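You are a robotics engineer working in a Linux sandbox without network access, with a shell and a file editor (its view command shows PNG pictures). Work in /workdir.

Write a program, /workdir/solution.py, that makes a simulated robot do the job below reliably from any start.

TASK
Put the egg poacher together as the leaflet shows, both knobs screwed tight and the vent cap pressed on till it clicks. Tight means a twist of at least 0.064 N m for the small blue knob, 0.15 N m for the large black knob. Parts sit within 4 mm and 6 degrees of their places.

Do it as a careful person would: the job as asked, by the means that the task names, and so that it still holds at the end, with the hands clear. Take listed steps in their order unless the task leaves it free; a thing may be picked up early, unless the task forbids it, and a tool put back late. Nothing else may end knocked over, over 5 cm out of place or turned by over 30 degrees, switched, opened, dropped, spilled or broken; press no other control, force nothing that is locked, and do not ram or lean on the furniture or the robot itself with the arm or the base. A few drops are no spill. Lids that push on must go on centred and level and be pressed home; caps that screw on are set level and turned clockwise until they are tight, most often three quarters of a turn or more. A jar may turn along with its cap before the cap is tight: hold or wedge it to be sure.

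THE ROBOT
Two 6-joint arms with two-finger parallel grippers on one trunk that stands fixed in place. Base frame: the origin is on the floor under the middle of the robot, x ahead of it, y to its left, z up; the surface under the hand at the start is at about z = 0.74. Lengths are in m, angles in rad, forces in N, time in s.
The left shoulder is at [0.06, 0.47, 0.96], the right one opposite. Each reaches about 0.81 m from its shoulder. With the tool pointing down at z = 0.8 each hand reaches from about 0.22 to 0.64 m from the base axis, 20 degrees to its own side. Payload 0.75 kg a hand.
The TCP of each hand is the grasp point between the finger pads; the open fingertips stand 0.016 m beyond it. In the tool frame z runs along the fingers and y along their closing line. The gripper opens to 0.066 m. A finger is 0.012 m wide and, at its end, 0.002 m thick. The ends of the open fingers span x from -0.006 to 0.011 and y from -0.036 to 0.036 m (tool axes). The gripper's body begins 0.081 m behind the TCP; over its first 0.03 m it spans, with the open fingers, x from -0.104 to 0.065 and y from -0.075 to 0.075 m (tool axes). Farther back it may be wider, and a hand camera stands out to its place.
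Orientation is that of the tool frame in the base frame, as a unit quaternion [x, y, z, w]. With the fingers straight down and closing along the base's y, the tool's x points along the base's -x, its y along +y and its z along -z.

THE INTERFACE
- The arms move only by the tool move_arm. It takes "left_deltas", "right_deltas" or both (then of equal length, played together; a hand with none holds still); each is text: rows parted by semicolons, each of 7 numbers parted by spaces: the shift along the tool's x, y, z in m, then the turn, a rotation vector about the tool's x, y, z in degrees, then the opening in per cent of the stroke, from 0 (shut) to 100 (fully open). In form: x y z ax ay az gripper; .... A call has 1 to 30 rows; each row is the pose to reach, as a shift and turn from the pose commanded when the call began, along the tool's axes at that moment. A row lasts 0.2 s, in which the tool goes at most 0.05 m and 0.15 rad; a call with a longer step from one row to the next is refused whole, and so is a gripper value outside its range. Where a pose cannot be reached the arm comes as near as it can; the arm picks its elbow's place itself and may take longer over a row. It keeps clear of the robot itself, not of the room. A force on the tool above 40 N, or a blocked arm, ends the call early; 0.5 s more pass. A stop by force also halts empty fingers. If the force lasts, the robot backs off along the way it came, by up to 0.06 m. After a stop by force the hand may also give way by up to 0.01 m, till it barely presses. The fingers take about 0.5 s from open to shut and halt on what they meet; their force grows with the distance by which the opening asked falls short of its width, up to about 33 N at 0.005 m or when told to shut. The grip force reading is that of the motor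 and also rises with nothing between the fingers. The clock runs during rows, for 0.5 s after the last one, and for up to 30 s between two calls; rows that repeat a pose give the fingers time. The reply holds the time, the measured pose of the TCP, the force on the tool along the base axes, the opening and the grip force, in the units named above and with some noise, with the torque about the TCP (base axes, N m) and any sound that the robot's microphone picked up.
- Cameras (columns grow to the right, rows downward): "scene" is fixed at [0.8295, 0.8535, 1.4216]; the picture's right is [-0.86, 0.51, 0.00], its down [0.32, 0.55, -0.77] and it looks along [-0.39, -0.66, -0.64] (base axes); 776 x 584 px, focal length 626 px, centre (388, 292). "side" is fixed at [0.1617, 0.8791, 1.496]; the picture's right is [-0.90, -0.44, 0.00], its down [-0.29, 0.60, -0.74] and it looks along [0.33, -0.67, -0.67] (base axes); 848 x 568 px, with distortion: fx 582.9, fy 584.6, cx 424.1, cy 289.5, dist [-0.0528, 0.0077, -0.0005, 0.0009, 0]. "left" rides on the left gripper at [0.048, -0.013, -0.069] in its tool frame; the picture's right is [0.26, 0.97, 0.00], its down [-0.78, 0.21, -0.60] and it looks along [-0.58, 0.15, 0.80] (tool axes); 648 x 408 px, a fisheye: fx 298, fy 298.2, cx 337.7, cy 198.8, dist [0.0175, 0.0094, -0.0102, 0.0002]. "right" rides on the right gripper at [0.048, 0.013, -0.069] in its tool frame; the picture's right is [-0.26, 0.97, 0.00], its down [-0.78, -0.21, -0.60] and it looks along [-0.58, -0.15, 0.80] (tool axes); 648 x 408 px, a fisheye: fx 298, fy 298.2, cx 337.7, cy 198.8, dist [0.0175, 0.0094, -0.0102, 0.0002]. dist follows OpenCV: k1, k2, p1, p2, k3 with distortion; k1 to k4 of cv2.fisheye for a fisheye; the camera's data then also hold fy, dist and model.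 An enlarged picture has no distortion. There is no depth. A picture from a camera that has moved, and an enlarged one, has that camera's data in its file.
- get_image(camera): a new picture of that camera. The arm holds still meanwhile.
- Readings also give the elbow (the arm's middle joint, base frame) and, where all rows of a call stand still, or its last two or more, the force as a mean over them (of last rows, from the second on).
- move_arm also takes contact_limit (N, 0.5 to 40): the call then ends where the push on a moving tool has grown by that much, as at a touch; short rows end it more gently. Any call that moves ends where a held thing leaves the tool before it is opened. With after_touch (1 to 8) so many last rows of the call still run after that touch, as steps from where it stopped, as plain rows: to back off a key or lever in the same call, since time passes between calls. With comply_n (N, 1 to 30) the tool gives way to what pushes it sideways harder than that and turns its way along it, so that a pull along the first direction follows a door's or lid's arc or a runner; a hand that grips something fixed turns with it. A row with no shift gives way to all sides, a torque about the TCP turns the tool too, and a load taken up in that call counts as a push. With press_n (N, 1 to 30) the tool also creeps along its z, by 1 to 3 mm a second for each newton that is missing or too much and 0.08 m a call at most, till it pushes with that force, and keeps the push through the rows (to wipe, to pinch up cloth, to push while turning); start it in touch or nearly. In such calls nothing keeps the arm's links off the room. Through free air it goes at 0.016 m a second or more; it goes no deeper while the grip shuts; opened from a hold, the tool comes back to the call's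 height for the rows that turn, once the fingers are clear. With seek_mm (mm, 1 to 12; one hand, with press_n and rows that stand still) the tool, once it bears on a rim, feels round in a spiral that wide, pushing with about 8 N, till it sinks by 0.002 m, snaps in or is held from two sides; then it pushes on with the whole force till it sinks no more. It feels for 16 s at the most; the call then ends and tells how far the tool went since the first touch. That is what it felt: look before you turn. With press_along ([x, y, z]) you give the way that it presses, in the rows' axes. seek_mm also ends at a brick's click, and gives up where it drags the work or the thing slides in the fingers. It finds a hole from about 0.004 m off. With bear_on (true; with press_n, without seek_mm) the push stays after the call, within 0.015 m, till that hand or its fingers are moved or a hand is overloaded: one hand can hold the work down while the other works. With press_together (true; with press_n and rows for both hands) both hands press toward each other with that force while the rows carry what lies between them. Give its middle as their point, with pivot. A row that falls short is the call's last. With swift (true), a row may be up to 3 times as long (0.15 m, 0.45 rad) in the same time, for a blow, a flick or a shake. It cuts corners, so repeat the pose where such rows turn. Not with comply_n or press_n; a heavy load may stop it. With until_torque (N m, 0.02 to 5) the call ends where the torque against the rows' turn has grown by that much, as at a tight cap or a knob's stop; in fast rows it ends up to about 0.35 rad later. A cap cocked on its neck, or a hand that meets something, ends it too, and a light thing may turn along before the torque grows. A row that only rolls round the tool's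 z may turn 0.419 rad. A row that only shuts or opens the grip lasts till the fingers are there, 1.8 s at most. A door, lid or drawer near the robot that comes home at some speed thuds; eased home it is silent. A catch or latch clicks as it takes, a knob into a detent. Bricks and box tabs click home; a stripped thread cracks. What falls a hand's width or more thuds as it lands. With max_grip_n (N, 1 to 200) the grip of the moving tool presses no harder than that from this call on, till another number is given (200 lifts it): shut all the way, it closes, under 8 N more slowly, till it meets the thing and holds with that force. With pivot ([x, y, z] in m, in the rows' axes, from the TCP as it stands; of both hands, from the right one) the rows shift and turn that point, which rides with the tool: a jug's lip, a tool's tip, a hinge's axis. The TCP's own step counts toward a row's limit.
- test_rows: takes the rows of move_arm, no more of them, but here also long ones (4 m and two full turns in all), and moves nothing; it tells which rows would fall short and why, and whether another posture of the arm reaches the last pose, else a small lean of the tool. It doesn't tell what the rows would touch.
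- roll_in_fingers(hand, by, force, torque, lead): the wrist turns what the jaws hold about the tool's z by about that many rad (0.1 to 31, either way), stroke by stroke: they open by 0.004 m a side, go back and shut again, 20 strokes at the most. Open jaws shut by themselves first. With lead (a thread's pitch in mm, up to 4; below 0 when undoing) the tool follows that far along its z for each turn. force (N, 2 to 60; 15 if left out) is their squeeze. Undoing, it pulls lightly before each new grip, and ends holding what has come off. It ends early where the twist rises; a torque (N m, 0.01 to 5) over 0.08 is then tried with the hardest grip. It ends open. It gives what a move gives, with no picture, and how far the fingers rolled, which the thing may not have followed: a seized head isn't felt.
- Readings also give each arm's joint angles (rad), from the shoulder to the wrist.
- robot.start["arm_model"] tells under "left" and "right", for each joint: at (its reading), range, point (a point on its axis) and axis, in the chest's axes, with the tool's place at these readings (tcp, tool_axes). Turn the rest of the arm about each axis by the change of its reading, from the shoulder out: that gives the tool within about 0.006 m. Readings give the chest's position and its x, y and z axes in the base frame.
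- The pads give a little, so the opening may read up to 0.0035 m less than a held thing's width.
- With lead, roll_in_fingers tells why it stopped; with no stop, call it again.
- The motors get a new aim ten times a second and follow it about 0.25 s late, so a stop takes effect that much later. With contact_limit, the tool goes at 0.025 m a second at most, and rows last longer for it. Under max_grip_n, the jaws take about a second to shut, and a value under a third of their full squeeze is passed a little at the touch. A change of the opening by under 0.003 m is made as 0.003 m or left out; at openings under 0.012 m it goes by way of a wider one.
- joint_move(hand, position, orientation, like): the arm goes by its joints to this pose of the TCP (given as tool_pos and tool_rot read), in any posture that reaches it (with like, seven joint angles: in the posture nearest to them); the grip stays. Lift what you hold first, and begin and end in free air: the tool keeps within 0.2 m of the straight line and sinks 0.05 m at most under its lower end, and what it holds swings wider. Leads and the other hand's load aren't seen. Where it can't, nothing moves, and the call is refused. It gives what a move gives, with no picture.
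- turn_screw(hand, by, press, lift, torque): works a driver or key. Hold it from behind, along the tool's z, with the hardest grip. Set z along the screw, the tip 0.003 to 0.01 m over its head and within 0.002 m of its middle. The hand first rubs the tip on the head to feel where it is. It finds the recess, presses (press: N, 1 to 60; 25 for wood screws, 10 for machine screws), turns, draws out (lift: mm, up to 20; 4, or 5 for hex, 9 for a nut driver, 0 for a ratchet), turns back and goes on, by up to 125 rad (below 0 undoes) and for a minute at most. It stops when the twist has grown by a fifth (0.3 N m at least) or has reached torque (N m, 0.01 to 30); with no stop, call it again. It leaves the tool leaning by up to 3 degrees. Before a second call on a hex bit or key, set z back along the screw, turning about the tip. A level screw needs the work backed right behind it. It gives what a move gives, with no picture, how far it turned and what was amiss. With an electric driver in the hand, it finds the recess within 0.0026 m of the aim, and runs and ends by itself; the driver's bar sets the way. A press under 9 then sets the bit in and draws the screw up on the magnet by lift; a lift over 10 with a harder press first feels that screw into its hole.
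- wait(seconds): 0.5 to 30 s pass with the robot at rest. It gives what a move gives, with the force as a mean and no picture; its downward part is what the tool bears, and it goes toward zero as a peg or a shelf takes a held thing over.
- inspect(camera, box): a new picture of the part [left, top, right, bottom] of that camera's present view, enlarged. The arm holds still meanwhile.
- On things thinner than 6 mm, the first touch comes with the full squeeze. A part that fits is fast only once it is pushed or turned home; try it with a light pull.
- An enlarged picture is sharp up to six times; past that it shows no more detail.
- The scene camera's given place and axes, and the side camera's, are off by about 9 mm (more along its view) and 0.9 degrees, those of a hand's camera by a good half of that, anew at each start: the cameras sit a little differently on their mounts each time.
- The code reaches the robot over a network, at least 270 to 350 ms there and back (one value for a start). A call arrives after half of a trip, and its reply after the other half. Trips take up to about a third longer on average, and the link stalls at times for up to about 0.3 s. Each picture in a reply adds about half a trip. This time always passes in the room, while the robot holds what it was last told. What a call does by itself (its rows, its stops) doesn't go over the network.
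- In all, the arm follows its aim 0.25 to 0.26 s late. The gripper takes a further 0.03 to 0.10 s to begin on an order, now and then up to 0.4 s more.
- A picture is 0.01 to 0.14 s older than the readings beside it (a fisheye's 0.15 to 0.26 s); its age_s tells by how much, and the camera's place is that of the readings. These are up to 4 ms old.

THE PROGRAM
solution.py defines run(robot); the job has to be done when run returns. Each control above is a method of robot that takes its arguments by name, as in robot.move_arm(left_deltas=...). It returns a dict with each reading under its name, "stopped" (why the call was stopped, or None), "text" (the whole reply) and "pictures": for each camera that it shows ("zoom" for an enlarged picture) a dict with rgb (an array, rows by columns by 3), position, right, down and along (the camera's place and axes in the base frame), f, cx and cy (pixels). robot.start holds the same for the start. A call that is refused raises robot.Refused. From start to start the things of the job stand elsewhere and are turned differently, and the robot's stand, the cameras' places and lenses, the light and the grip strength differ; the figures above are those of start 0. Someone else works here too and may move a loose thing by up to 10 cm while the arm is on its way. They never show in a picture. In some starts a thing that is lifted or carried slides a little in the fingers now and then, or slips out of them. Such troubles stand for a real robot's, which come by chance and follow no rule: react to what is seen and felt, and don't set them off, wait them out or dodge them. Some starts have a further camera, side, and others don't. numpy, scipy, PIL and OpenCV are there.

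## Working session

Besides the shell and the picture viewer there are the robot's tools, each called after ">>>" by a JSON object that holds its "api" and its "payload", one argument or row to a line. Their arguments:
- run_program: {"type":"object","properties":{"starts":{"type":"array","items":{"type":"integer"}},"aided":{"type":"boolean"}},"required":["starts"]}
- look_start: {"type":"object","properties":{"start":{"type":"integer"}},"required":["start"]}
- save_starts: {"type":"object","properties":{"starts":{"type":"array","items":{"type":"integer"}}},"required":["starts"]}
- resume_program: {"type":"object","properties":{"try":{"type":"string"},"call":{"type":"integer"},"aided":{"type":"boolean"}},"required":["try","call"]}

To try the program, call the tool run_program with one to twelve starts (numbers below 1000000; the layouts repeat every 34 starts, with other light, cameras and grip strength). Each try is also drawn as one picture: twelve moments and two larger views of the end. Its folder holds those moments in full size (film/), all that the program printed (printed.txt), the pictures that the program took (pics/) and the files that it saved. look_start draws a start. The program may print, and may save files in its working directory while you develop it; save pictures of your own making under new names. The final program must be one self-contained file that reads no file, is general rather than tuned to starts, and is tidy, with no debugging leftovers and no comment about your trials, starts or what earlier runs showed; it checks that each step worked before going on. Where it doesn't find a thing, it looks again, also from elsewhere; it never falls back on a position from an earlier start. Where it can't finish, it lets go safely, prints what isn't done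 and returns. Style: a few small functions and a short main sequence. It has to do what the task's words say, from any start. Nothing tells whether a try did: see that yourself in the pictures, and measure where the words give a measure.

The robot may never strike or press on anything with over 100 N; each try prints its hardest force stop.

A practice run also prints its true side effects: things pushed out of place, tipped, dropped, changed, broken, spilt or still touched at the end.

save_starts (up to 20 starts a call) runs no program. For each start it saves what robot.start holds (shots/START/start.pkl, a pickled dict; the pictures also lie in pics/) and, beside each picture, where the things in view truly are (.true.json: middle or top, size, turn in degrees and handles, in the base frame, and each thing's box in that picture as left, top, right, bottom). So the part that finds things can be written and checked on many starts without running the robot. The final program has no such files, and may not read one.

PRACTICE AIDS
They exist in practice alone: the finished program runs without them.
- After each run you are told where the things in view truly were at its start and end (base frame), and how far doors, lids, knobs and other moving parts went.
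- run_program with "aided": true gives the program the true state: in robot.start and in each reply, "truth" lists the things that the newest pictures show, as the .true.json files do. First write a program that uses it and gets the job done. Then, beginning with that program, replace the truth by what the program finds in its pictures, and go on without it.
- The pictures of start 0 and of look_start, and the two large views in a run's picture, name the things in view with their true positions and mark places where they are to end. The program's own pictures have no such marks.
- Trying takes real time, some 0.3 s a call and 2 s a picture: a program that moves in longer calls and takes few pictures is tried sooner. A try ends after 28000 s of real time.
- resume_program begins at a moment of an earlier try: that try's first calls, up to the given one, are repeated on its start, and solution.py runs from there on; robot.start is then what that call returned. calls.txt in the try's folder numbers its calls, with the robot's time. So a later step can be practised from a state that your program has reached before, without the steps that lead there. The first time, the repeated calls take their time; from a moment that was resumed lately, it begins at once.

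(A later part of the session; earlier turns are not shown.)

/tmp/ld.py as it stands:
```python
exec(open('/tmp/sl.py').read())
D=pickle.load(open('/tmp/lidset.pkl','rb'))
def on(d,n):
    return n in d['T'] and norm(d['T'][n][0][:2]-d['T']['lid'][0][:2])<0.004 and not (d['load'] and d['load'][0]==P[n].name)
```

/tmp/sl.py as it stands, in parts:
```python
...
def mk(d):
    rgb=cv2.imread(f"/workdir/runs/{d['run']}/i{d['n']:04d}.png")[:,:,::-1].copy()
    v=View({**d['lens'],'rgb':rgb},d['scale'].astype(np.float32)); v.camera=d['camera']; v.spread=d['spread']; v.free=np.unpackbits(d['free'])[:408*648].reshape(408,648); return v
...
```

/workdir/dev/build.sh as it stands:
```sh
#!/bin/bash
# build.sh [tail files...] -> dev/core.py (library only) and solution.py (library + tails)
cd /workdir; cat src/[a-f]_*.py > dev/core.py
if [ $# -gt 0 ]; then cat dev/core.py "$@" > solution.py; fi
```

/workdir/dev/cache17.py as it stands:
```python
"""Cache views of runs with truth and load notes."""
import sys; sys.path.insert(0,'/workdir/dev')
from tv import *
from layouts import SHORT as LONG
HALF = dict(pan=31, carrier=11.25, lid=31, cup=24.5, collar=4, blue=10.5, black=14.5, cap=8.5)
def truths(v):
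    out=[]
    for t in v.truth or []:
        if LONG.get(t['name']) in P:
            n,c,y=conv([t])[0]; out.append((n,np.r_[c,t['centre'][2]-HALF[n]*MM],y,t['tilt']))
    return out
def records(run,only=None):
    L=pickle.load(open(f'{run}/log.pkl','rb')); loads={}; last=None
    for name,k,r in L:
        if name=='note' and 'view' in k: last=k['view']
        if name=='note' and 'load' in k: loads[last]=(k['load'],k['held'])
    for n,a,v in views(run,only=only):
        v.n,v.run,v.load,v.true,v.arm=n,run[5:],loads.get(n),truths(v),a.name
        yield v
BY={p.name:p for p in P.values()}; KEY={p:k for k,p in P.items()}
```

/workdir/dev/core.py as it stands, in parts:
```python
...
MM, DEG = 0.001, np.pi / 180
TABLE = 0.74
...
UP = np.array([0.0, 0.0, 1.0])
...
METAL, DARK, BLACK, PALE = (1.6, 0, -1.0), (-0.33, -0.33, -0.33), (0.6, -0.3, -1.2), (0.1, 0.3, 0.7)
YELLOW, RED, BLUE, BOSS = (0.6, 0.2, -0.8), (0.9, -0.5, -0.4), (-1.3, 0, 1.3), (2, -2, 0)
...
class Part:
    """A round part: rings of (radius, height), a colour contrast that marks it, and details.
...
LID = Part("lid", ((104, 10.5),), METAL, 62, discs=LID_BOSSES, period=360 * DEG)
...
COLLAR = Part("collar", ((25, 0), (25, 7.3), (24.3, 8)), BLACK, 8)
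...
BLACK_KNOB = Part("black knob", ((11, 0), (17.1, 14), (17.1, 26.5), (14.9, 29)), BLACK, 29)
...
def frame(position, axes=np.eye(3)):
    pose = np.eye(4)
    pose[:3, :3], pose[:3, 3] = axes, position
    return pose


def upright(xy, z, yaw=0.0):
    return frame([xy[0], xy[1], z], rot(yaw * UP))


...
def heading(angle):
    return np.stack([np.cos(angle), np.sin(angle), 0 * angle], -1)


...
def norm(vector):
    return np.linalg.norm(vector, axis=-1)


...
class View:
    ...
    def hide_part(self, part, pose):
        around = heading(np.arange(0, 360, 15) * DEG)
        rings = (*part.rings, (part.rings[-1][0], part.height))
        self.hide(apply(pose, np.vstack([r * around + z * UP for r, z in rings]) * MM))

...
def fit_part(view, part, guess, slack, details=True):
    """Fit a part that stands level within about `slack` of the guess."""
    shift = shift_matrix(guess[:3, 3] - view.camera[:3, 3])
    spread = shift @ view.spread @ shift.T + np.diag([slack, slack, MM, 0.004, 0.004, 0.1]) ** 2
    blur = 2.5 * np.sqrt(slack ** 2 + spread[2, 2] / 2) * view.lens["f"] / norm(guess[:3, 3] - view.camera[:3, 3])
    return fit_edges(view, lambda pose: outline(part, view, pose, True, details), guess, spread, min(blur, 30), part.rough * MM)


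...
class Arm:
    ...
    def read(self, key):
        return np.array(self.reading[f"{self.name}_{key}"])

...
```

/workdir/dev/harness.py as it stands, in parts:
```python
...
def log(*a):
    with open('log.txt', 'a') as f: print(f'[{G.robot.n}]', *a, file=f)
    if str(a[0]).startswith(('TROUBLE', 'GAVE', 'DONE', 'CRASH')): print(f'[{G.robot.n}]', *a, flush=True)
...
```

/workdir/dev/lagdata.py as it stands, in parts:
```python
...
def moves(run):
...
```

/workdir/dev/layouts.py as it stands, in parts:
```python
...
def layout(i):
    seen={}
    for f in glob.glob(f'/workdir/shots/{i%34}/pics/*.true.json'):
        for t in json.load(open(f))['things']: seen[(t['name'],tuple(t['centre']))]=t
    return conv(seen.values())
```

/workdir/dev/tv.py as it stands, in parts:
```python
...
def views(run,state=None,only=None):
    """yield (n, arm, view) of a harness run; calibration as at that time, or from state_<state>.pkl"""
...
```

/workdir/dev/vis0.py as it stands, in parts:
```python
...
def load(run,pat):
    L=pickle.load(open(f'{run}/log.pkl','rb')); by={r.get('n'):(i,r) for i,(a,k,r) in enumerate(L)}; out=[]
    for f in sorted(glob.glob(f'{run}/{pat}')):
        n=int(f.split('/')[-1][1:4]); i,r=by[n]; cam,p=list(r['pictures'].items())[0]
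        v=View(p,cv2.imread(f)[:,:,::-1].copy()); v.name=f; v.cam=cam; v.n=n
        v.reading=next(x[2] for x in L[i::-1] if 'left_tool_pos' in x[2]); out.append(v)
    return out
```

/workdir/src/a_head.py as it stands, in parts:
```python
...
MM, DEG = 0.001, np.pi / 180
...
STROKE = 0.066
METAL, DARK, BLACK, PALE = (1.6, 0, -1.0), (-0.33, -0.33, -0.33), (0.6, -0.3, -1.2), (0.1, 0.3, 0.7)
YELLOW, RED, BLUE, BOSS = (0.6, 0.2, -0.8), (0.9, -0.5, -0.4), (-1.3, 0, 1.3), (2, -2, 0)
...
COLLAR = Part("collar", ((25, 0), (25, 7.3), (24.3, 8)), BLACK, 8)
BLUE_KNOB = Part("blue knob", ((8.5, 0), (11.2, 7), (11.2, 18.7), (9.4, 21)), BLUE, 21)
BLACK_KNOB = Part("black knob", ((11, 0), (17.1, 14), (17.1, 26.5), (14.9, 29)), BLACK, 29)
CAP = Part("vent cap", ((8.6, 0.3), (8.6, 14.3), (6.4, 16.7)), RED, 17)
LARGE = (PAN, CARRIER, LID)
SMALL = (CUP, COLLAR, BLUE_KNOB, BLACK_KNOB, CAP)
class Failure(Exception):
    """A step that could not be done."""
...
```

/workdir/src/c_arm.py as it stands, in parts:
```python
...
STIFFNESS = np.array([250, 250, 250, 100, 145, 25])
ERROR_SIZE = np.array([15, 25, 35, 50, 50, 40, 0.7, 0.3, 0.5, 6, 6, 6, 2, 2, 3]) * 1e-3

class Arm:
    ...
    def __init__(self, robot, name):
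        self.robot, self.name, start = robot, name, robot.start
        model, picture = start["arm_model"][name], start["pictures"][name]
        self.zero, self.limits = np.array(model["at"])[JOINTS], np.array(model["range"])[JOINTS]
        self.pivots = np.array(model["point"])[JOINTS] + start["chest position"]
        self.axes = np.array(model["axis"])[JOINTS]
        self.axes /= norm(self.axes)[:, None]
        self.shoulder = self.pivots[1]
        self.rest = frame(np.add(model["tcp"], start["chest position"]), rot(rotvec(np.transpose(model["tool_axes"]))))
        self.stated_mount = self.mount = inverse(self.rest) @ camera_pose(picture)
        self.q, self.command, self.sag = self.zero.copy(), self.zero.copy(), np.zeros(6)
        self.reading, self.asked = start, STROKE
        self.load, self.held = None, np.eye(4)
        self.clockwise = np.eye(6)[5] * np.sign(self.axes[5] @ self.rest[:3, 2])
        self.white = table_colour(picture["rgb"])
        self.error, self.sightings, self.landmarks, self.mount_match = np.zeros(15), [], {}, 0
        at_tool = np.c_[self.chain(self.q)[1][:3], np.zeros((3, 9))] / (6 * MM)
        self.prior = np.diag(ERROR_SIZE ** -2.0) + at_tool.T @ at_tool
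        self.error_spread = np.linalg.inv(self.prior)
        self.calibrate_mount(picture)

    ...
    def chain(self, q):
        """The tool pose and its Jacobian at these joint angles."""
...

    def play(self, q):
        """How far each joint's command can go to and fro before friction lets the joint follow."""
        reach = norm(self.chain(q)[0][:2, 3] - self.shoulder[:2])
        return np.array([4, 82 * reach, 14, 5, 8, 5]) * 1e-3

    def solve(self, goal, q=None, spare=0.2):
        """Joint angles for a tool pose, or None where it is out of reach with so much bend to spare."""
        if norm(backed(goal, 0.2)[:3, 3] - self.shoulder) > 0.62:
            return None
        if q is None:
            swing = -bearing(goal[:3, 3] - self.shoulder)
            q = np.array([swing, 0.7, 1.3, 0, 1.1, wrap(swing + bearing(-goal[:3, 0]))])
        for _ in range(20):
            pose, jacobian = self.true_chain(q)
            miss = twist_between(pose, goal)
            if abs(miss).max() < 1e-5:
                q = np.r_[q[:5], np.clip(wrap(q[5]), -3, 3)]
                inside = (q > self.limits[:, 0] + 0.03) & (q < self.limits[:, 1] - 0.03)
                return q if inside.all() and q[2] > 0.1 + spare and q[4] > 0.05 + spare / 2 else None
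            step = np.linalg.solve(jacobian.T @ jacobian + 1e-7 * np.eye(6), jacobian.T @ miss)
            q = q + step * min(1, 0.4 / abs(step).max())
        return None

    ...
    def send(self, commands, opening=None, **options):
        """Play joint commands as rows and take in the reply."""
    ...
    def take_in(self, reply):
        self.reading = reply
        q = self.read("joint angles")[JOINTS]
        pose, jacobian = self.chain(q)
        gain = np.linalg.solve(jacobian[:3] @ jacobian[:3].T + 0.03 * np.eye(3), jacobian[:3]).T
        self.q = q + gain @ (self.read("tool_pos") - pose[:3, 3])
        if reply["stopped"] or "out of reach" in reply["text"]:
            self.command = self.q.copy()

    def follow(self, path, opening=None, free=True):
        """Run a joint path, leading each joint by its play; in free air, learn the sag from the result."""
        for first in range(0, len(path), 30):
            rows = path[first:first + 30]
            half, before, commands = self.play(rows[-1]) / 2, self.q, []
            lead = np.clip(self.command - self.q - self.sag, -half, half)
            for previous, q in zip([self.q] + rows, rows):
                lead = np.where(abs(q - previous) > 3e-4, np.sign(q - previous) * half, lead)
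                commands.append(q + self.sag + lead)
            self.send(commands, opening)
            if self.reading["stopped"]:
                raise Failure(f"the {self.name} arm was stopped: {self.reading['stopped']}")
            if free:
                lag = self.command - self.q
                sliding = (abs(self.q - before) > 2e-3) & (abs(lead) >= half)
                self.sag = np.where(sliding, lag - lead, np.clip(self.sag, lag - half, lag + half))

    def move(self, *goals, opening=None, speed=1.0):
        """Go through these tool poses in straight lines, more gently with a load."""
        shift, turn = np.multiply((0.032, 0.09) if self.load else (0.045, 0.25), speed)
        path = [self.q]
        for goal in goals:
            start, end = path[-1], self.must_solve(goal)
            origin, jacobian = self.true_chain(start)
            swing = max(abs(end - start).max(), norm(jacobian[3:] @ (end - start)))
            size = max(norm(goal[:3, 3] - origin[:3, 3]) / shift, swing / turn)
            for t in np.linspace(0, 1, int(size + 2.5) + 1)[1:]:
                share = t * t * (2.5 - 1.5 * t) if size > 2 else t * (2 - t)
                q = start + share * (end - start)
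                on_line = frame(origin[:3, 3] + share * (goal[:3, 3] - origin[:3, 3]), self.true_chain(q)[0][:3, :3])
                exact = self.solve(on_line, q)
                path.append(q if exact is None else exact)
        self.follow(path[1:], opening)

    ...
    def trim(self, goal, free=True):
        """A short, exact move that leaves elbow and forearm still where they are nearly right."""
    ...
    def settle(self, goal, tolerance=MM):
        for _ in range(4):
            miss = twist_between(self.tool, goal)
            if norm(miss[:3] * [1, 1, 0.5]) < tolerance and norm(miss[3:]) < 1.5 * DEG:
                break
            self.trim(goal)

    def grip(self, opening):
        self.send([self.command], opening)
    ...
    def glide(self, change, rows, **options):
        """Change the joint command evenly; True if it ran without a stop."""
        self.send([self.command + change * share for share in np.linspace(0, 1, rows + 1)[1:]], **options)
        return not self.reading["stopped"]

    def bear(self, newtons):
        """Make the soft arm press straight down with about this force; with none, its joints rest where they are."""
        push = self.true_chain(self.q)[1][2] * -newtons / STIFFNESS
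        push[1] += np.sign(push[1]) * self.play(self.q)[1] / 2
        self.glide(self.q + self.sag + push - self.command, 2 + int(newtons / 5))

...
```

```bash
cd /workdir; export OMP_NUM_THREADS=1; cat /tmp/sl.py; cat > /tmp/d3.py <<'E'
exec(open('/tmp/ld.py').read())
from dataclasses import replace
import core
V=[]
for d in D:
    if not on(d,'collar'): continue
    v=mk(d); c,y,_=d['T']['lid']
    if on(d,'black'): v.hide_part(BLACK_KNOB,frame(fit_part(v,BLACK_KNOB,frame(d['T']['black'][0]),4*MM).pose[:3,3]))
    f=fit_part(v,COLLAR,upright(c[:2],0.842),5*MM)
    if f.shown<0.3 or f.match<0.35: print('collar weak',d['run'],d['n'],round(f.shown,2),round(f.match,2)); continue
    if 'cap' in d['T'] and norm(d['T']['cap'][0][:2]-c[:2])<0.1 and not (d['load'] and 'cap' in d['load'][0]): continue
    ref=f.pose[:3,3]-0.046*UP; v.hide_part(COLLAR,f.pose); V.append((d,v,ref+0.056*heading(y),y,f))
print(len(V))
rng=np.random.default_rng(0); offs=rng.normal(size=(len(V),2,2))*2.5*MM
for col in (BOSS,(1,-1.5,0.5),(2,-3,1),DARK,(1.6,0,-1.6)):
  for r in (((10,48.5),),((10,44),(10,48.5))):
    part=Part('vent',r,col,56); E=[];M=[];S=[];C=[]
    for (d,v,ref,y,f),oo in zip(V,offs):
        for o in oo:
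            g=fit_part(v,part,upright(ref[:2]+o,0.796,y),3*MM)
            if g.shown<0.4: continue
            E.append((g.pose[:3,3]-ref)*1000); M.append(g.match); C.append(bool(d['load'] and 'cap' in d['load'][0]))
    E=np.array(E); e=norm(E[:,:2]); C=np.array(C); print(f'{str(col)+str(r):50s} n {len(e)} xy med {np.median(e):.1f} p90 {np.percentile(e,90):.1f} max {e.max():.1f} n>3 {(e>3).sum()} match {np.median(M):.2f} p10 {np.percentile(M,10):.2f}', 'cap views',e[C].round(1))
E
python3 /tmp/d3.py; for s in 0 2 10 13 21 32; do f=runs/019_start$s/log.txt; [ -f $f ] && { echo == $s; grep -A9 "OFFERED vent" $f | grep  "OFF\|desc\|stir" | cut -c1-150 | head -4; }; done
```

```text
import sys; sys.path.insert(0,'/workdir/dev')
from tv import *
D=pickle.load(open('/tmp/smallset.pkl','rb'))
def mk(d):
    rgb=cv2.imread(f"/workdir/runs/{d['run']}/i{d['n']:04d}.png")[:,:,::-1].copy()
    v=View({**d['lens'],'rgb':rgb},d['scale'].astype(np.float32)); v.camera=d['camera']; v.spread=d['spread']; v.free=np.unpackbits(d['free'])[:408*648].reshape(408,648); return v
def crop(v,part,pose,s=3,r=66,draw=True):
    im=canvas(v,s,False)
    if draw: show(im,v,part,pose,(0,255,0),s)
    u=(v.pixels(pose[:3,3]+part.height*MM/2*UP)*s).astype(int); im=np.pad(im,((400,400),(400,400),(0,0)))
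    return im[400+u[1]-r*s:400+u[1]+r*s,400+u[0]-r*s:400+u[0]+r*s]
collar weak 019_start10 192 0.17 0.61
collar weak 019_start2 233 0.15 0.26
collar weak 019_start2 238 0.29 0.48
collar weak 019_start21 190 0.21 0.65
collar weak 019_start21 247 0.21 0.41
37
(2, -2, 0)((10, 48.5),)                            n 64 xy med 0.6 p90 1.5 max 3.7 n>3 2 match 0.48 p10 0.30 cap views [1.4 1.4 1.  1.  0.9 1.  1.1 1.1]
(2, -2, 0)((10, 44), (10, 48.5))                   n 64 xy med 1.1 p90 2.0 max 9.4 n>3 3 match 0.40 p10 0.28 cap views [0.7 0.7 0.7 0.7 1.7 1.7 0.7 0.7]
(1, -1.5, 0.5)((10, 48.5),)                        n 64 xy med 0.7 p90 1.8 max 6.7 n>3 3 match 0.25 p10 0.07 cap views [1.5 1.5 1.1 1.1 0.9 0.9 1.1 1.1]
(1, -1.5, 0.5)((10, 44), (10, 48.5))               n 64 xy med 1.0 p90 1.9 max 6.7 n>3 3 match 0.22 p10 0.06 cap views [0.7 0.7 0.7 0.7 1.7 1.7 0.6 0.7]
(2, -3, 1)((10, 48.5),)                            n 64 xy med 0.6 p90 1.6 max 3.9 n>3 2 match 0.46 p10 0.33 cap views [1.4 1.4 1.1 1.  0.9 0.9 1.1 1.1]
(2, -3, 1)((10, 44), (10, 48.5))                   n 64 xy med 1.0 p90 1.9 max 4.0 n>3 2 match 0.40 p10 0.24 cap views [0.7 0.7 0.7 0.7 1.7 1.7 0.7 0.7]
(-0.33, -0.33, -0.33)((10, 48.5),)                 n 63 xy med 2.8 p90 7.6 max 12.0 n>3 30 match 0.35 p10 0.13 cap views [3.  5.7 2.4 2.2 2.1 2.2 3.3 3.3]
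(-0.33, -0.33, -0.33)((10, 44), (10, 48.5))        n 63 xy med 1.4 p90 8.5 max 12.3 n>3 19 match 0.39 p10 0.13 cap views [2.1 2.1 1.4 1.4 0.9 0.9 1.7 1.7]
(1.6, 0, -1.6)((10, 48.5),)                        n 62 xy med 0.6 p90 1.5 max 9.5 n>3 3 match 0.40 p10 0.27 cap views [1.4 1.4 1.  1.  1.  1.  1.1 1.1]
(1.6, 0, -1.6)((10, 44), (10, 48.5))               n 62 xy med 1.2 p90 2.1 max 9.5 n>3 3 match 0.39 p10 0.27 cap views [0.7 0.7 0.7 0.7 1.7 1.7 0.7 0.7]
== 0
[241] OFFERED vent cap believed [-0.3  0.5 11.3] TRUE off seat [-0.8  1.   6. ] tilt 0
[242]   descended bel [ 1.3  1.8 11.1] TRUE off seat [-0.7  1.5  6. ] tilt 1 F [1. 1. 5.] op 16.3
[244]   stir 0.004 bel [2.  2.2 5.1] TRUE off seat [-0.3 -0.6  0. ] tilt 1 F [2. 5. 7.] op 16.3
== 2
[242] OFFERED vent cap believed [ 0.1 -0.1 10.3] TRUE off seat [-2.3 -0.1  6. ] tilt 3
[243]   descended bel [ 0.4  0.4 10.1] TRUE off seat [-2.3  0.9  5. ] tilt 3 F [-1. -5.  2.] op 17.2
[245]   stir 0.004 bel [-1.2 -1.2  4.8] TRUE off seat [-0.1  0.5  0. ] tilt 2 F [ -9. -13.  -1.] op 17.2
== 10
[199] OFFERED vent cap believed [ 0.6  0.2 11. ] TRUE off seat [ 0.1 -0.2  6. ] tilt 2
[201]   descended bel [0.6 1.1 4.3] TRUE off seat [-0.9 -0.3  0. ] tilt 2 F [ 2.  3. 11.] op 16.8
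[203]   stir 0.004 bel [0.5 1.6 4.3] TRUE off seat [-0.9  0.7  0. ] tilt 1 F [-1. -2.  7.] op 16.8
== 13
== 21
[196] OFFERED vent cap believed [ 0.6 -0.3 12.1] TRUE off seat [1.3 1.7 7. ] tilt 1
[197]   descended bel [ 1.   1.1 12.1] TRUE off seat [0.3 2.7 7. ] tilt 1 F [-2. -5. 11.] op 16.7
[199]   stir 0.004 bel [-0.6  3.5 11. ] TRUE off seat [-1.7  3.7  6. ] tilt 4 F [-4. -5. 11.] op 16.8
[202]   stir 0.006 bel [-5.4  4.6  6. ] TRUE off seat [-4.3  3.9  3. ] tilt 32 F [ 2.  8. 15.] op 16.7
== 32
```

```bash
cd /workdir; python3 - <<'E'
import pickle,glob,collections
c=collections.Counter()
for f in sorted(glob.glob('runs/019_*/log.pkl')):
    L=pickle.load(open(f,'rb'))
    for n,(name,args,r) in enumerate(L):
        if not isinstance(r,dict): continue
        for k in r:
            if not k.startswith(('left_','right_','chest')) and k not in('time_s','truth','text','pictures','stopped'): c[name,k,str(r[k])[:60] if k=='heard' else '']+=1
        if r.get('stopped'): c['stop',r['stopped'][:100]]+=1
        t=r.get('text','')
        for l in t.split('\n'):
            if 'heard' in l or 'sound' in l: c['line',name,l[:80]]+=1
for k,v in c.most_common(40): print(v,k)
E
grep -h -B1 -A1 "heard: snap" runs/019_*/log.txt | cut -c1-150 | head -24
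```

```text
2203 ('move_arm', 'real', '')
2203 ('move_arm', 'n', '')
1182 ('move_arm', "right joints allow a turn about the tool's z of", '')
1021 ('move_arm', "left joints allow a turn about the tool's z of", '')
776 ('get_image', 'taken', '')
776 ('get_image', 'real', '')
776 ('get_image', 'n', '')
136 ('move_arm', 'stops so far', '')
14 ('move_arm', 'stopped in row 10 (right hand)', '')
10 ('start', 'arm_model', '')
8 ('move_arm', 'stopped in row 11 (right hand)', '')
6 ('stop', 'stopped in row 10 (right hand): the force on the tool passed its limit at 40 N (the readings are fro')
4 ('move_arm', 'stopped in row 3 (right hand)', '')
3 ('move_arm', 'stopped in row 4 (right hand)', '')
3 ('stop', 'stopped in row 4 (right hand): the force on the tool passed its limit at 40 N (the readings are from')
2 ('move_arm', 'heard', 'snap')
2 ('line', 'move_arm', 'heard: snap')
2 ('stop', 'stopped in row 10 (right hand): the force on the tool passed its limit at 43 N (the readings are fro')
2 ('move_arm', 'stopped in row 8 (right hand)', '')
2 ('stop', 'stopped in row 10 (right hand): the force on the tool passed its limit at 41 N (the readings are fro')
2 ('stop', 'stopped in row 11 (right hand): the force on the tool passed its limit at 45 N (the readings are fro')
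2 ('stop', 'stopped in row 11 (right hand): the force on the tool passed its limit at 48 N (the readings are fro')
2 ('stop', 'stopped in row 10 (right hand): the force on the tool passed its limit at 45 N (the readings are fro')
1 ('stop', 'stopped in row 11 (right hand): the force on the tool passed its limit at 43 N (the readings are fro')
1 ('stop', 'stopped in row 3 (right hand): the force on the tool passed its limit at 60 N (the readings are from')
1 ('stop', 'stopped in row 3 (right hand): the force on the tool passed its limit at 52 N (the readings are from')
1 ('stop', 'stopped in row 3 (right hand): the force on the tool passed its limit at 47 N (the readings are from')
1 ('move_arm', 'heard', 'pop')
1 ('stop', 'stopped in row 8 (right hand): the force on the tool passed its limit at 43 N (the readings are from')
1 ('line', 'move_arm', 'heard: pop')
1 ('stop', 'stopped in row 10 (right hand): the force on the tool passed its limit at 44 N (the readings are fro')
1 ('move_arm', 'stopped in row 25 (left hand)', '')
1 ('stop', 'stopped in row 25 (left hand): the torque grew by the amount asked; the commanded pose is now the me')
1 ('move_arm', 'stopped in row 3 (left hand)', '')
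1 ('stop', 'stopped in row 3 (left hand): the torque grew by the amount asked; the commanded pose is now the mea')
1 ('stop', 'stopped in row 11 (right hand): the force on the tool passed its limit at 41 N (the readings are fro')
1 ('stop', 'stopped in row 11 (right hand): the force on the tool passed its limit at 40 N (the readings are fro')
1 ('stop', 'stopped in row 3 (right hand): the force on the tool passed its limit at 42 N (the readings are from')
1 ('move_arm', 'stopped in row 9 (right hand)', '')
1 ('stop', 'stopped in row 9 (right hand): the force on the tool passed its limit at 41 N (the readings are from')
[245]   bear 4 bel [2.4 2.9 4.9] TRUE off seat [-0.3  0.4  0. ] tilt 1 F [ 0.  1. 10.] op 16.3
[246]   ! heard: snap
[246]   bear 10 bel [2.8 2.7 3.9] TRUE off seat [-0.3  0.4 -1. ] tilt 1 F [-4. -6. 11.] op 16.3
--
[206]   bear 15 bel [0.7 1.7 4. ] TRUE off seat [-0.9  0.7 -1. ] tilt 2 F [ 2.  2. 20.] op 16.8
[207]   ! heard: snap
[207]   bear 20 bel [1.  1.2 3.1] TRUE off seat [-0.9  0.7 -1. ] tilt 0 F [ 2.  2. 21.] op 16.8
```

```bash
cd /workdir; cat dev/lagdata.py; cat dev/rec.py; ls /tmp/*.py
```

```text
"""Reconstruct joint commands of recorded runs."""
import sys; sys.path.insert(0,'/workdir/dev')
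from tv import *
def ik(a,pose,q):
    for _ in range(8):
        p,J=a.chain(q); q=q+np.linalg.solve(J.T@J+1e-9*np.eye(6),J.T@twist_between(p,pose))
    return q
def moves(run):
    L=pickle.load(open(f'{run}/log.pkl','rb')); s=int(run.split('start')[-1])
    r=Fake(s%34)
    if 'arm_model' not in L[0][2]: return
    for h in('left','right'): L[0][2]['pictures'][h]['rgb']=r.start['pictures'][h]['rgb']
    r.start=L[0][2]; Arm.calibrate_mount=lambda *a:None
    A={h:Arm(r,h) for h in('left','right')}; load=None
    for name,k,rep in L[1:]:
        if name=='note' and 'load' in k: load=k['load']
        if name!='move_arm': continue
        for h,a in A.items():
            if h+'_deltas' not in k: continue
            rows=np.array([x.split() for x in k[h+'_deltas'].split(';')],float); base=a.chain(a.command)[0]
            cmds=[a.command]
            for row in rows: cmds.append(ik(a,base@frame(row[:3],rot(row[3:6]*DEG)),cmds[-1]))
            q0=a.q; a.command=cmds[-1].copy(); a.take_in(rep)
            if rows[-1][6]>0: load=None
            yield dict(run=run[14:],n=rep['n'],h=h,q0=q0,q=a.q,cmds=np.array(cmds),stopped=bool(rep['stopped']) or 'out of reach' in rep['text'],load=load if rows[-1][6]==0 else None,grip=rows[-1][6],
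                       tool=a.chain(a.q)[0],J=a.chain(a.q)[1],F=a.read('force'),T=a.read('ft_torque'),opts={x:y for x,y in k.items() if 'deltas' not in x},shoulder=a.shoulder,elbow=a.read('elbow'))
if __name__=='__main__':
    out=[m for run in sorted(sum((glob.glob(f'/workdir/runs/{x}_*') for x in sys.argv[1:]),[])) for m in moves(run)]
    pickle.dump(out,open('/tmp/moves.pkl','wb')); print(len(out))
"""Recording wrapper for practice runs."""
import pickle, time, numpy as np
class Rec:
    def __init__(s, robot):
        s._r=robot; s.start=robot.start; s.Refused=robot.Refused; s.log=[('start',{},s._strip(robot.start))]; s.n=0
    def _strip(s,r):
        r=dict(r)
        if r.get('pictures'): r['pictures']={k:{a:b for a,b in v.items() if a!='rgb'} for k,v in r['pictures'].items()}
        return r
    def __getattr__(s,name):
        f=getattr(s._r,name)
        def g(**kw):
            t=time.time(); r=f(**kw); s.n+=1
            rr=s._strip(r); rr['real']=time.time()-t; rr['n']=s.n
            s.log.append((name,kw,rr)); return r
        return g
    def note(s,**kw): s.log.append(('note',kw,{}))
    def save(s): pickle.dump(s.log,open('log.pkl','wb'))
/tmp/a.py
/tmp/b.py
/tmp/c.py
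/tmp/cups.py
/tmp/d.py
/tmp/d1.py
/tmp/d2.py
/tmp/d3.py
/tmp/e.py
/tmp/e2.py
/tmp/e3.py
/tmp/e4.py
/tmp/h1.py
/tmp/h2.py
/tmp/hv.py
/tmp/hv2.py
/tmp/jump.py
/tmp/k.py
/tmp/l.py
/tmp/l1.py
/tmp/l2.py
/tmp/l3.py
/tmp/l4.py
/tmp/ld.py
/tmp/lidset.py
/tmp/panset.py
/tmp/pl.py
/tmp/r.py
/tmp/s1.py
/tmp/s2.py
/tmp/sl.py
/tmp/smallset.py
/tmp/smoke2.py
/tmp/sv.py
/tmp/t1.py
/tmp/t10.py
/tmp/t11.py
/tmp/t12.py
/tmp/t13.py
/tmp/t14.py
/tmp/t15.py
/tmp/t16.py
/tmp/t2.py
/tmp/t3.py
/tmp/t4.py
/tmp/t5.py
/tmp/t6.py
/tmp/t7.py
/tmp/t8.py
/tmp/t9.py
/tmp/tab.py
/tmp/tab2.py
/tmp/tab3.py
```

```bash
cd /workdir; export OMP_NUM_THREADS=1; python3 dev/lagdata.py 019; cat > /tmp/l5.py <<'E'
import pickle,numpy as np
np.set_printoptions(precision=1,suppress=True,linewidth=200)
M=pickle.load(open('/tmp/moves.pkl','rb'))
out={}
synced={}
for m in M:
    k=(m['run'],m['h'])
    if m['stopped']: synced[k]=1; continue
    if len(m['cmds'])<4 or m['opts'].get('until_torque'): continue
    r=np.hypot(*(m['tool'][:2,3]-m['shoulder'][:2]))
    if m['tool'][2,3]<0.87: continue
    half=np.array([4,82*r,14,5,8,5])/2; base=np.array([0,-37*r,-8,0,0,0])
    lag=(m['cmds'][-1]-m['q'])*1000; d=np.sign(m['cmds'][-1]-m['cmds'][-3]); mov=(abs(m['q']-m['q0'])>0.02)&(d==np.sign(m['q']-m['q0']))
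    res=np.where(mov,lag-base-d*half,np.nan)
    out.setdefault((m['load'] if m['load'] in('lid','carrier') else None,k in synced),[]).append(res)
for k,v in out.items():
    v=np.array(v); print(k,len(v)); print(np.nanpercentile(v,[3,25,50,75,97],axis=0))
E
python3 /tmp/l5.py
```

```text
2203
(None, False) 578
[[ -4.6 -10.  -11.7 -18.8 -17.   -8.6]
 [ -0.6   2.8   1.1 -12.6  -3.6  -2.7]
 [  1.7   6.9   6.7  -6.7  -0.2   1.5]
 [  4.6  11.2  11.7  -0.6   3.6   6.4]
 [ 12.8  20.7  39.4   9.2  10.6  17.7]]
('lid', False) 34
[[ -1.9  -5.2  -1.1   0.4 -16.   -3.6]
 [ -0.2  -3.7   6.1   0.7  -9.5  -3.1]
 [  0.5   1.2  15.2   1.   -5.6  -2.4]
 [  1.1   3.3  19.8   5.4  -2.4  -1.8]
 [  2.2  13.4  27.2   9.2   0.7   2.9]]
(None, True) 40
[[ -1.4   5.9  -9.9 -17.1  -5.9 -15. ]
 [ -0.2  10.9  -5.4  -9.3  -0.1  -8.5]
 [  0.2  14.9   1.8  -1.1   2.9   2.1]
 [  3.1  17.6   5.7   3.3   5.9   8.8]
 [  8.2  22.5  10.    5.4   8.2  23.5]]
```

```bash
cd /workdir; export OMP_NUM_THREADS=1; python3 - <<'E'
import re
def sub(f,a,b,n=1):
    s=open(f).read(); assert s.count(a)>=1,(f,a); open(f,'w').write(s.replace(a,b) if n==0 else s.replace(a,b,n))
f='src/a_head.py'
sub(f,'''BLUE_KNOB = Part("blue knob", ((8.5, 0), (11.2, 7), (11.2, 18.7), (9.4, 21)), BLUE, 21)
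BLACK_KNOB = Part("black knob", ((11, 0), (17.1, 14), (17.1, 26.5), (14.9, 29)), BLACK, 29)
CAP = Part("vent cap", ((8.6, 0.3), (8.6, 14.3), (6.4, 16.7)), RED, 17)
''','''BLUE_KNOB = Part("blue knob", ((8.5, 0), (11.6, 7), (11.6, 18.7), (9.8, 21)), BLUE, 21, rough=0.7)
BLACK_KNOB = Part("black knob", ((11, 0), (17.1, 14), (17.1, 26.5), (14.9, 29)), BLACK, 29, rough=0.8)
CAP = Part("vent cap", ((9, 0), (9, 15), (6.8, 16.8)), RED, 17)
VENT = Part("vent", ((10, 48.5),), BOSS, 56.5)
''')
f='src/c_arm.py'
sub(f,'''ERROR_SIZE =''','''HOLD = np.array([0, -15, -4, 0, 0, 0]) * 1e-3  # the command's lead over the joints at the start and after a stop
ERROR_SIZE =''')
sub(f,'self.zero.copy(), self.zero.copy(), np.zeros(6)','self.zero.copy(), self.zero + HOLD, np.zeros(6)')
sub(f,'''            self.command = self.q.copy()
''','''            self.command = self.q + HOLD
''')
E
bash dev/build.sh; python3 dev/lagdata.py 019; python3 /tmp/l5.py
```

```text
2203
(None, False) 578
[[ -5.8 -17.5 -20.8  -5.8 -10.6  -9.1]
 [ -1.8  -9.   -4.4  -2.1  -1.9  -4.1]
 [  0.   -5.    1.2  -0.5   1.4  -0.6]
 [  1.7  -1.1   5.8   1.1   5.    3.5]
 [  5.8   7.8  17.8   3.2  14.3   8.7]]
('lid', False) 34
[[ -0.6 -17.3  -9.9  -1.4 -12.9  -2.4]
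 [  0.5 -14.2  -2.7  -1.   -4.4  -2.2]
 [  0.7 -11.4   3.1  -0.6  -1.6  -1.7]
 [  1.4  -9.6  10.2  -0.2   0.9  -1.2]
 [  2.6   2.4  16.7   0.2   4.1   1.9]]
(None, True) 40
[[ -2.8  -4.8 -14.1  -4.5  -7.4 -16.4]
 [ -1.2  -1.9  -5.4  -1.4  -2.   -7.2]
 [ -0.4   1.5  -0.6   1.4   1.4  -0.3]
 [  0.4   7.1   3.    4.7   3.9   1.7]
 [  2.4  10.    7.4   6.2   8.5   9.6]]
```

```bash
cd /workdir; cat > /tmp/ed.py <<'E'
def sub(f,a,b,n=1):
    f='/workdir/'+f; s=open(f).read(); assert s.count(a)>=1,(f,a[:80]); assert n==0 or s.count(a)==1,('many',f,a[:80]); open(f,'w').write(s.replace(a,b))
def between(f,start,end,new):
    """replace from start (inclusive) to end (exclusive)"""
    f='/workdir/'+f; s=open(f).read(); assert s.count(start)==1,(f,start,s.count(start)); i=s.index(start); j=len(s) if end is None else s.index(end,i+1); open(f,'w').write(s[:i]+new+s[j:])
E
python3 - <<'E'
import sys; sys.path.insert(0,'/tmp')
from ed import *
f='src/c_arm.py'
sub(f,'''        self.reading, self.asked = start, STROKE
''','''        self.reading, self.asked, self.heard = start, STROKE, ""
''')
between(f,'    def play(self, q):','    def solve(self','''    def reach(self, q):
        return norm(self.chain(q)[0][:2, 3] - self.shoulder[:2])

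    def play(self, q):
        """How far each joint's command can go to and fro before friction lets the joint follow."""
        return np.array([4, 82 * self.reach(q), 16, 5, 8, 8]) * 1e-3

    def holding(self, q):
        """The command that bears the arm's weight at these joint angles, in the middle of the play."""
        return q + np.array([0, -40 * self.reach(q), -8, 0, 0, 0]) * 1e-3 + self.sag

''')
sub(f,'''        self.reading = reply
''','''        self.reading, self.heard = reply, self.heard + reply.get("heard", "")
''')
between(f,'            lead = np.clip(self.command - self.q - self.sag','    def move(self','''            lead = np.clip(self.command - self.holding(self.q), -half, half)
            for previous, q in zip([self.q] + rows, rows):
                lead = np.where(abs(q - previous) > 3e-4, np.sign(q - previous) * half, lead)
                commands.append(self.holding(q) + lead)
            self.send(commands, opening)
            if self.reading["stopped"]:
                raise Failure(f"the {self.name} arm was stopped: {self.reading['stopped']}")
            if free:
                lag = self.command - self.holding(self.q)
                sliding = (abs(self.q - before) > 2e-3) & (abs(lead) >= half)
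                self.sag = np.clip(self.sag + lag - np.where(sliding, lead, np.clip(lag, -half, half)), -0.012, 0.012)

''')
sub(f,'''            self.trim(goal)

    def grip''','''            (self.trim if norm(miss[:3]) < 0.04 and norm(miss[3:]) < 8 * DEG else self.move)(goal)

    def grip''')
sub(f,'self.glide(self.q + self.sag + push - self.command, 2 + int(newtons / 5))','self.glide(self.holding(self.q) + push - self.command, 2 + int(newtons / 5))')
E
cat > /tmp/d4.py <<'E'
import sys; sys.path.insert(0,'/workdir/dev')
print(open('/tmp/sv.py').read())
E
python3 /tmp/d4.py; sed -n 1,60p dev/tv.py
```

```text
import sys; sys.path.insert(0,'/workdir/dev')
from cache17 import *
for run in sys.argv[1:]:
    V=[v for v in records(run,only=range(0,30))]
    parts=[part for part in LARGE + SMALL for _ in range(part.count)]
    s=int(run.split('start')[-1]); S=pickle.load(open(f'{run}/state_survey.pkl','rb'))
    V=[v for n,a,v in views(run,state='survey',only=range(0,30))]
    T=identify(V,parts); tr=layout(s); o=[]
    for t in T:
        n,c,y=min((x for x in tr if x[0]==KEY[t.part]),key=lambda x:norm(x[1]-t.xy))
        o.append('%s %.0f%s'%(n,1000*norm(c-t.xy),'/%.0f(%.2f)'%(np.degrees(wrap(t.yaw-y,t.part.period)),t.votes.max()) if t.part.period else ''))
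    print(s,len(T),' '.join(sorted(o)),flush=True)

"""Offline helpers."""
import sys,pickle,glob,time; sys.path.insert(0,'/workdir/dev')
from core import *; from layouts import layout,conv; from mont import mont
np.set_printoptions(precision=1,suppress=True,linewidth=200)
P=dict(pan=PAN,carrier=CARRIER,lid=LID,cup=CUP,collar=COLLAR,blue=BLUE_KNOB,black=BLACK_KNOB,cap=CAP)
class Fake:
    def __init__(s,i): s.start=pickle.load(open(f'/workdir/shots/{i}/start.pkl','rb'))
def canvas(v,s=1,mask=True):
    im=v.lens['rgb'][:,:,::-1].copy()
    if mask:
        e=cv2.morphologyEx(v.free,cv2.MORPH_GRADIENT,np.ones((2,2)))>0; im[e]=(160,0,160)
    return cv2.resize(im,None,fx=s,fy=s,interpolation=cv2.INTER_CUBIC)
def dots(im,v,X,col=(0,0,255),s=1):
    for u in v.pixels(X):
        x,y=int(round((u[0]+.5)*s-.5)),int(round((u[1]+.5)*s-.5))
        if 0<=x<im.shape[1] and 0<=y<im.shape[0]: im[y:y+2,x:x+2]=col
def show(im,v,part,pose,col=(0,0,255),s=1,txt=None):
    dots(im,v,apply(pose,outline(part,v,pose)[0]),col,s)
    if txt: u=(v.pixels(pose[:3,3])*s).astype(int); cv2.putText(im,txt,(int(u[0]),int(u[1])),0,.45,col,1)
def replay(run,start):
    """yield (arm, picture) for the hand pictures of an old-format run"""
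    L=pickle.load(open(f'{run}/log.pkl','rb')); r=Fake(start); A={h:Arm(r,h) for h in('left','right')}; last=None
    for h,a in A.items(): a.calibrate_mount(r.start['pictures'][h])
    for name,k,rep in L[1:]:
        if 'left_tool_pos' in rep: last=rep
        if name=='get_image' and k['camera'] in A:
            f=glob.glob(f"{run}/i{rep['n']:03d}.png")
            if f:
                a=A[k['camera']]; a.take_in(last); p=dict(rep['pictures'][k['camera']]); p['rgb']=cv2.imread(f[0])[:,:,::-1].copy(); yield a,p,rep['n']
def views(run,state=None,only=None):
    """yield (n, arm, view) of a harness run; calibration as at that time, or from state_<state>.pkl"""
    L=pickle.load(open(f'{run}/log.pkl','rb')); s=int(run.rstrip('/').split('start')[-1].split('_')[0])
    r=Fake(s%34); 
    if 'arm_model' in L[0][2]:
        for h in('left','right'): L[0][2]['pictures'][h]['rgb']=r.start['pictures'][h]['rgb']
        r.start=L[0][2]
    A={h:Arm(r,h) for h in('left','right')}; S=state and pickle.load(open(state if '/' in state else f'{run}/state_{state}.pkl','rb'))
    for i,(name,k,rep) in enumerate(L):
        if name=='note' and 'view' in k and (only is None or k['view'] in only):
            a=A[k['arm']]; p=dict(L[i-1][2]['pictures'][a.name]); p['rgb']=cv2.imread(f"{run}/i{k['view']:04d}.png")[:,:,::-1].copy()
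            a.error,a.error_spread,a.mount,a.white=k['error'],k['spread'],k['mount'],k['white']
            if S:
                d=[x for x in S['arms'] if x['name']==a.name][0]; a.error,a.error_spread=d['error'],d['error_spread']
            a.q=k['q']; a.reading={a.name+'_opening':k['opening']}
            v=a.view_of(p); v.truth=L[i-1][2].get('truth'); v.tool=a.tool
            yield k['view'],a,v
```

```bash
cd /workdir; export OMP_NUM_THREADS=1; bash dev/build.sh; cat > /tmp/d4.py <<'E'
import sys; sys.path.insert(0,'/workdir/dev')
from tv import *
from dataclasses import replace
import core
R={}
alts={c:replace(LID,colour=c) for c in (METAL,(1.6,0,-1.3),(1.6,0,-1.6))}
core.LARGE=core.LARGE+tuple(alts.values())
rng=np.random.default_rng(0)
for run in sorted(glob.glob('runs/019_*')):
    s=int(run.split('start')[-1]); n_,c,y=[x for x in layout(s) if x[0]=='lid'][0]
    for n,a,v in views(run,state='survey',only=range(0,30)):
        o=rng.normal(size=2)*3*MM
        for col,part in alts.items():
            f=fit_part(v,part,upright(c+o,TABLE,y),5*MM)
            if f.shown>0.45 and f.distance<0.55: R.setdefault(col,[]).append((f.match,1000*norm(f.xy-c),1000*abs(f.pose[2,3]-TABLE)))
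for col,r in R.items(): print(col,len(r)); print(np.percentile(r,[5,25,50,90,100],axis=0).T.round(2).tolist())
E
python3 /tmp/d4.py
```

```text
(1.6, 0, -1.0) 54
[[0.52, 0.58, 0.64, 0.76, 0.87], [2.18, 3.02, 3.9, 5.33, 6.07], [0.1, 0.2, 0.42, 1.39, 2.28]]
(1.6, 0, -1.3) 54
[[0.53, 0.6, 0.65, 0.77, 0.88], [2.16, 2.79, 3.93, 5.33, 5.99], [0.07, 0.22, 0.35, 1.3, 2.17]]
(1.6, 0, -1.6) 54
[[0.53, 0.61, 0.68, 0.78, 0.9], [2.14, 2.66, 3.85, 5.46, 5.85], [0.04, 0.23, 0.49, 1.37, 2.0]]
```

```bash
cd /workdir; grep -h -B4 "INSTALLED cup" runs/019_*/log.txt | grep "sight . cup\|INSTALLED" | cut -c1-110 | paste - - | sed 's/slack 3 True//; s/TRUE off seat//; s/INSTALLED cup/=>/' | cut -c1-170; grep -h "INSTALLED \(carr\|lid\|coll\)" runs/019_*/log.txt | cut -c1-100
```

```text
[169]  sight l cup  m 0.88 s 1.00 err [-3.2 -2.6 -1. ] yaw -0 votes 0.68	[169] =>  [-0.3 -1.1  1.2] tilt 0 yaw -1 t 305
[215]  sight l cup  m 0.84 s 1.00 err [-4.2 -3.4  0.1] yaw 2 votes 0.48	[215] =>  [ 1.1 -1.3  0.2] tilt 0 yaw 0 t 385
[277]  sight l cup  m 0.88 s 1.00 err [-4.  -2.9 -0.5] yaw 0 votes 0.52	[277] =>  [-0.2 -0.4  0.2] tilt 0 yaw 1 t 510
[334]  sight l cup  m 0.80 s 1.00 err [-3.5 -3.  -0.6] yaw -4 votes 0.53	[334] =>  [0.6 0.2 0.2] tilt 0 yaw 0 t 607
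[217]  sight l cup  m 0.76 s 1.00 err [ 2.2 -0.2 -1. ] yaw 0 votes 0.55	[217] =>  [-1.3 -0.1  0.2] tilt 0 yaw 1 t 474
[251]  sight l cup  m 0.85 s 1.00 err [ 1.7 -1.4  0.3] yaw 0 votes 0.49	[251] =>  [-1.   0.3  0.2] tilt 0 yaw -1 t 527
[289]  sight l cup  m 0.88 s 1.00 err [ 0.9 -1.3  0.8] yaw -0 votes 0.53	[289] =>  [0.3 1.1 0.2] tilt 0 yaw 0 t 592
[353]  sight r cup  m 0.84 s 1.00 err [ 2.1 -1.6 -0.5] yaw -1 votes 0.52	[353] =>  [0.1 0.7 0.2] tilt 0 yaw -1 t 702
[245]  sight l cup  m 0.86 s 1.00 err [-5.6  1.9 -0.8] yaw 0 votes 0.54	[245] =>  [-0.6  1.4  1.2] tilt 0 yaw 1 t 452
[275]  sight l cup  m 0.83 s 1.00 err [-5.8  1.9 -1.5] yaw -1 votes 0.40	[275] =>  [0.6 0.4 1.2] tilt 0 yaw 2 t 502
[310]  sight l cup  m 0.85 s 1.00 err [-4.1  0.1  0.1] yaw -0 votes 0.37	[310] =>  [ 0.4 -0.4  1.2] tilt 0 yaw 0 t 557
[356]  sight l cup  m 0.64 s 1.00 err [-3.6  0.6 -0.8] yaw -3 votes 0.65	[356] =>  [0.6 0.6 1.2] tilt 0 yaw 0 t 633
[175]  sight l cup  m 0.85 s 1.00 err [-3.2 -2.  -0.9] yaw -1 votes 0.42	[175] =>  [-0.4  1.2  1.2] tilt 0 yaw 0 t 319
[209]  sight l cup  m 0.77 s 1.00 err [-5.  -2.3  0.3] yaw 1 votes 0.47	[209] =>  [ 1.2 -0.6  1.2] tilt 0 yaw 0 t 376
[260]  sight l cup  m 0.82 s 1.00 err [-3.5 -1.6 -0.6] yaw -5 votes 0.61	[260] =>  [ 0.6 -0.4  1.2] tilt 0 yaw -1 t 460
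[299]  sight l cup  m 0.87 s 1.00 err [-5.3 -1.4  0.2] yaw 1 votes 0.68	[299] =>  [ 0.4 -0.4  1.2] tilt 0 yaw -3 t 530
[75] INSTALLED lid TRUE off seat [ 2.  -0.4  0. ] tilt 0 yaw -22 t 144
[123] INSTALLED collar TRUE off seat [0. 0. 0.] tilt 0 t 234
[93] INSTALLED carrier TRUE off seat [-0.6 -0.4 -0.2] tilt 0 yaw 0 t 164
[105] INSTALLED lid TRUE off seat [ 1.7 -0.4  0. ] tilt 0 yaw 0 t 192
[134] INSTALLED collar TRUE off seat [0. 0. 0.] tilt 0 t 240
[73] INSTALLED lid TRUE off seat [1.1 2.8 0. ] tilt 0 yaw 91 t 144
[159] INSTALLED collar TRUE off seat [1. 0. 0.] tilt 0 t 293
[96] INSTALLED carrier TRUE off seat [ 0.  -0.4 -0.2] tilt 0 yaw 2 t 176
[95] INSTALLED lid TRUE off seat [0.8 1.  0. ] tilt 0 yaw -9 t 173
[129] INSTALLED collar TRUE off seat [-1.  1.  0.] tilt 0 t 229
[113] INSTALLED lid TRUE off seat [2.  2.6 3. ] tilt 2 yaw 1 t 200
[146] INSTALLED collar TRUE off seat [0. 0. 0.] tilt 0 t 259
[161] INSTALLED carrier TRUE off seat [ 1.1 -0.2 -0.2] tilt 0 yaw 29 t 292
[97] INSTALLED carrier TRUE off seat [ 1.8  0.6 -0.2] tilt 0 yaw 2 t 177
```

```bash
cd /workdir; grep -h "turned\|TIGHT\|SQUARED" runs/019_start{1,5,16,23}/log.txt | cut -c1-170 | grep -B2 -A3 STOP; tail -n 25 runs/019_start1/printed.txt | cut -c1-200; ls runs/019_start1 | grep -v "^i0"
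```

```text
[159]   turned 271 {'until_torque': 0.07} free q6 163 lag 10 Tz 0.04 Fz 16 op 22.4 knob -142 base -125 pan -37 z 2.2 hand [ 1.8 -0.7 22. ]
[165]   turned 270 {'until_torque': 0.07} free q6 163 lag -0 Tz 0.01 Fz 14 op 22.4 knob -52 base -125 pan -37 z 1.2 hand [ 2.5 -0.6 21.8]
[171]   turned 270 {'until_torque': 0.07} STOP q6 105 lag 0 Tz -0.13 Fz 4 op 22.4 knob 98 base -125 pan -37 z 1.2 hand [ 2.7 -0.7 23.5]
[177]   turned 69 {'until_torque': 0.234} STOP q6 -75 lag 0 Tz -0.12 Fz 4 op 22.4 knob 98 base -125 pan -37 z 1.2 hand [ 2.7 -0.7 22.3]
[180] TIGHT q6 -75 lag 9 Tz -0.01 Fz -4 op 48.4 knob 98 base -125 pan -37 z 1.2 hand [ 2.   0.2 72.7]
[184] SQUARED believed 2.6 blue [0.  0.  1.2] tilt 0 ; carrier [-0.7 -1.4 -0.2] tilt 0 yaw 2 ; pan [308.7  40.4]
[192]   turned 317 {'until_torque': 0.1} free q6 163 lag 6 Tz 0.01 Fz 14 op 22.7 knob 3 base -90 pan -29 z 6.2 hand [ 3.7  3.3 27. ]
Trying again, as the blue knob is not as it was.
[124] TROUBLE at 
Trying again, as the blue knob is not as it was.
[129] TROUBLE at 
Trying again, as the blue knob is not as it was.
[134] GAVE UP the blue knob could not be handled
[134] TROUBLE at main>assemble>persist
Trying again, as the cup is not as it was.
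[173] TROUBLE at 
Trying again, as a pose is out of the left arm's reach.
[229] TROUBLE at 
[334] DONE carrier [ 1.4 -0.4 -0.2] tilt 0 yaw -3 ; cup [ 0.2 -0.6  0.2] tilt 0 yaw 1 ; cup [-0.2 -0.4  0.2] tilt 0 yaw 1 ; cup [0.6 0.2 0.2] tilt 0 yaw 0 ; blue [0.  0.  6.2] tilt 0 ; cup [-0.6 -0.2 
calls.txt
film
film.png
log.pkl
log.txt
pics
printed.txt
solution.py
state_blue3.pkl
state_carrier2.pkl
state_cup4.pkl
state_cup5.pkl
state_cup6.pkl
state_cup7.pkl
state_dragged.pkl
state_survey.pkl
```

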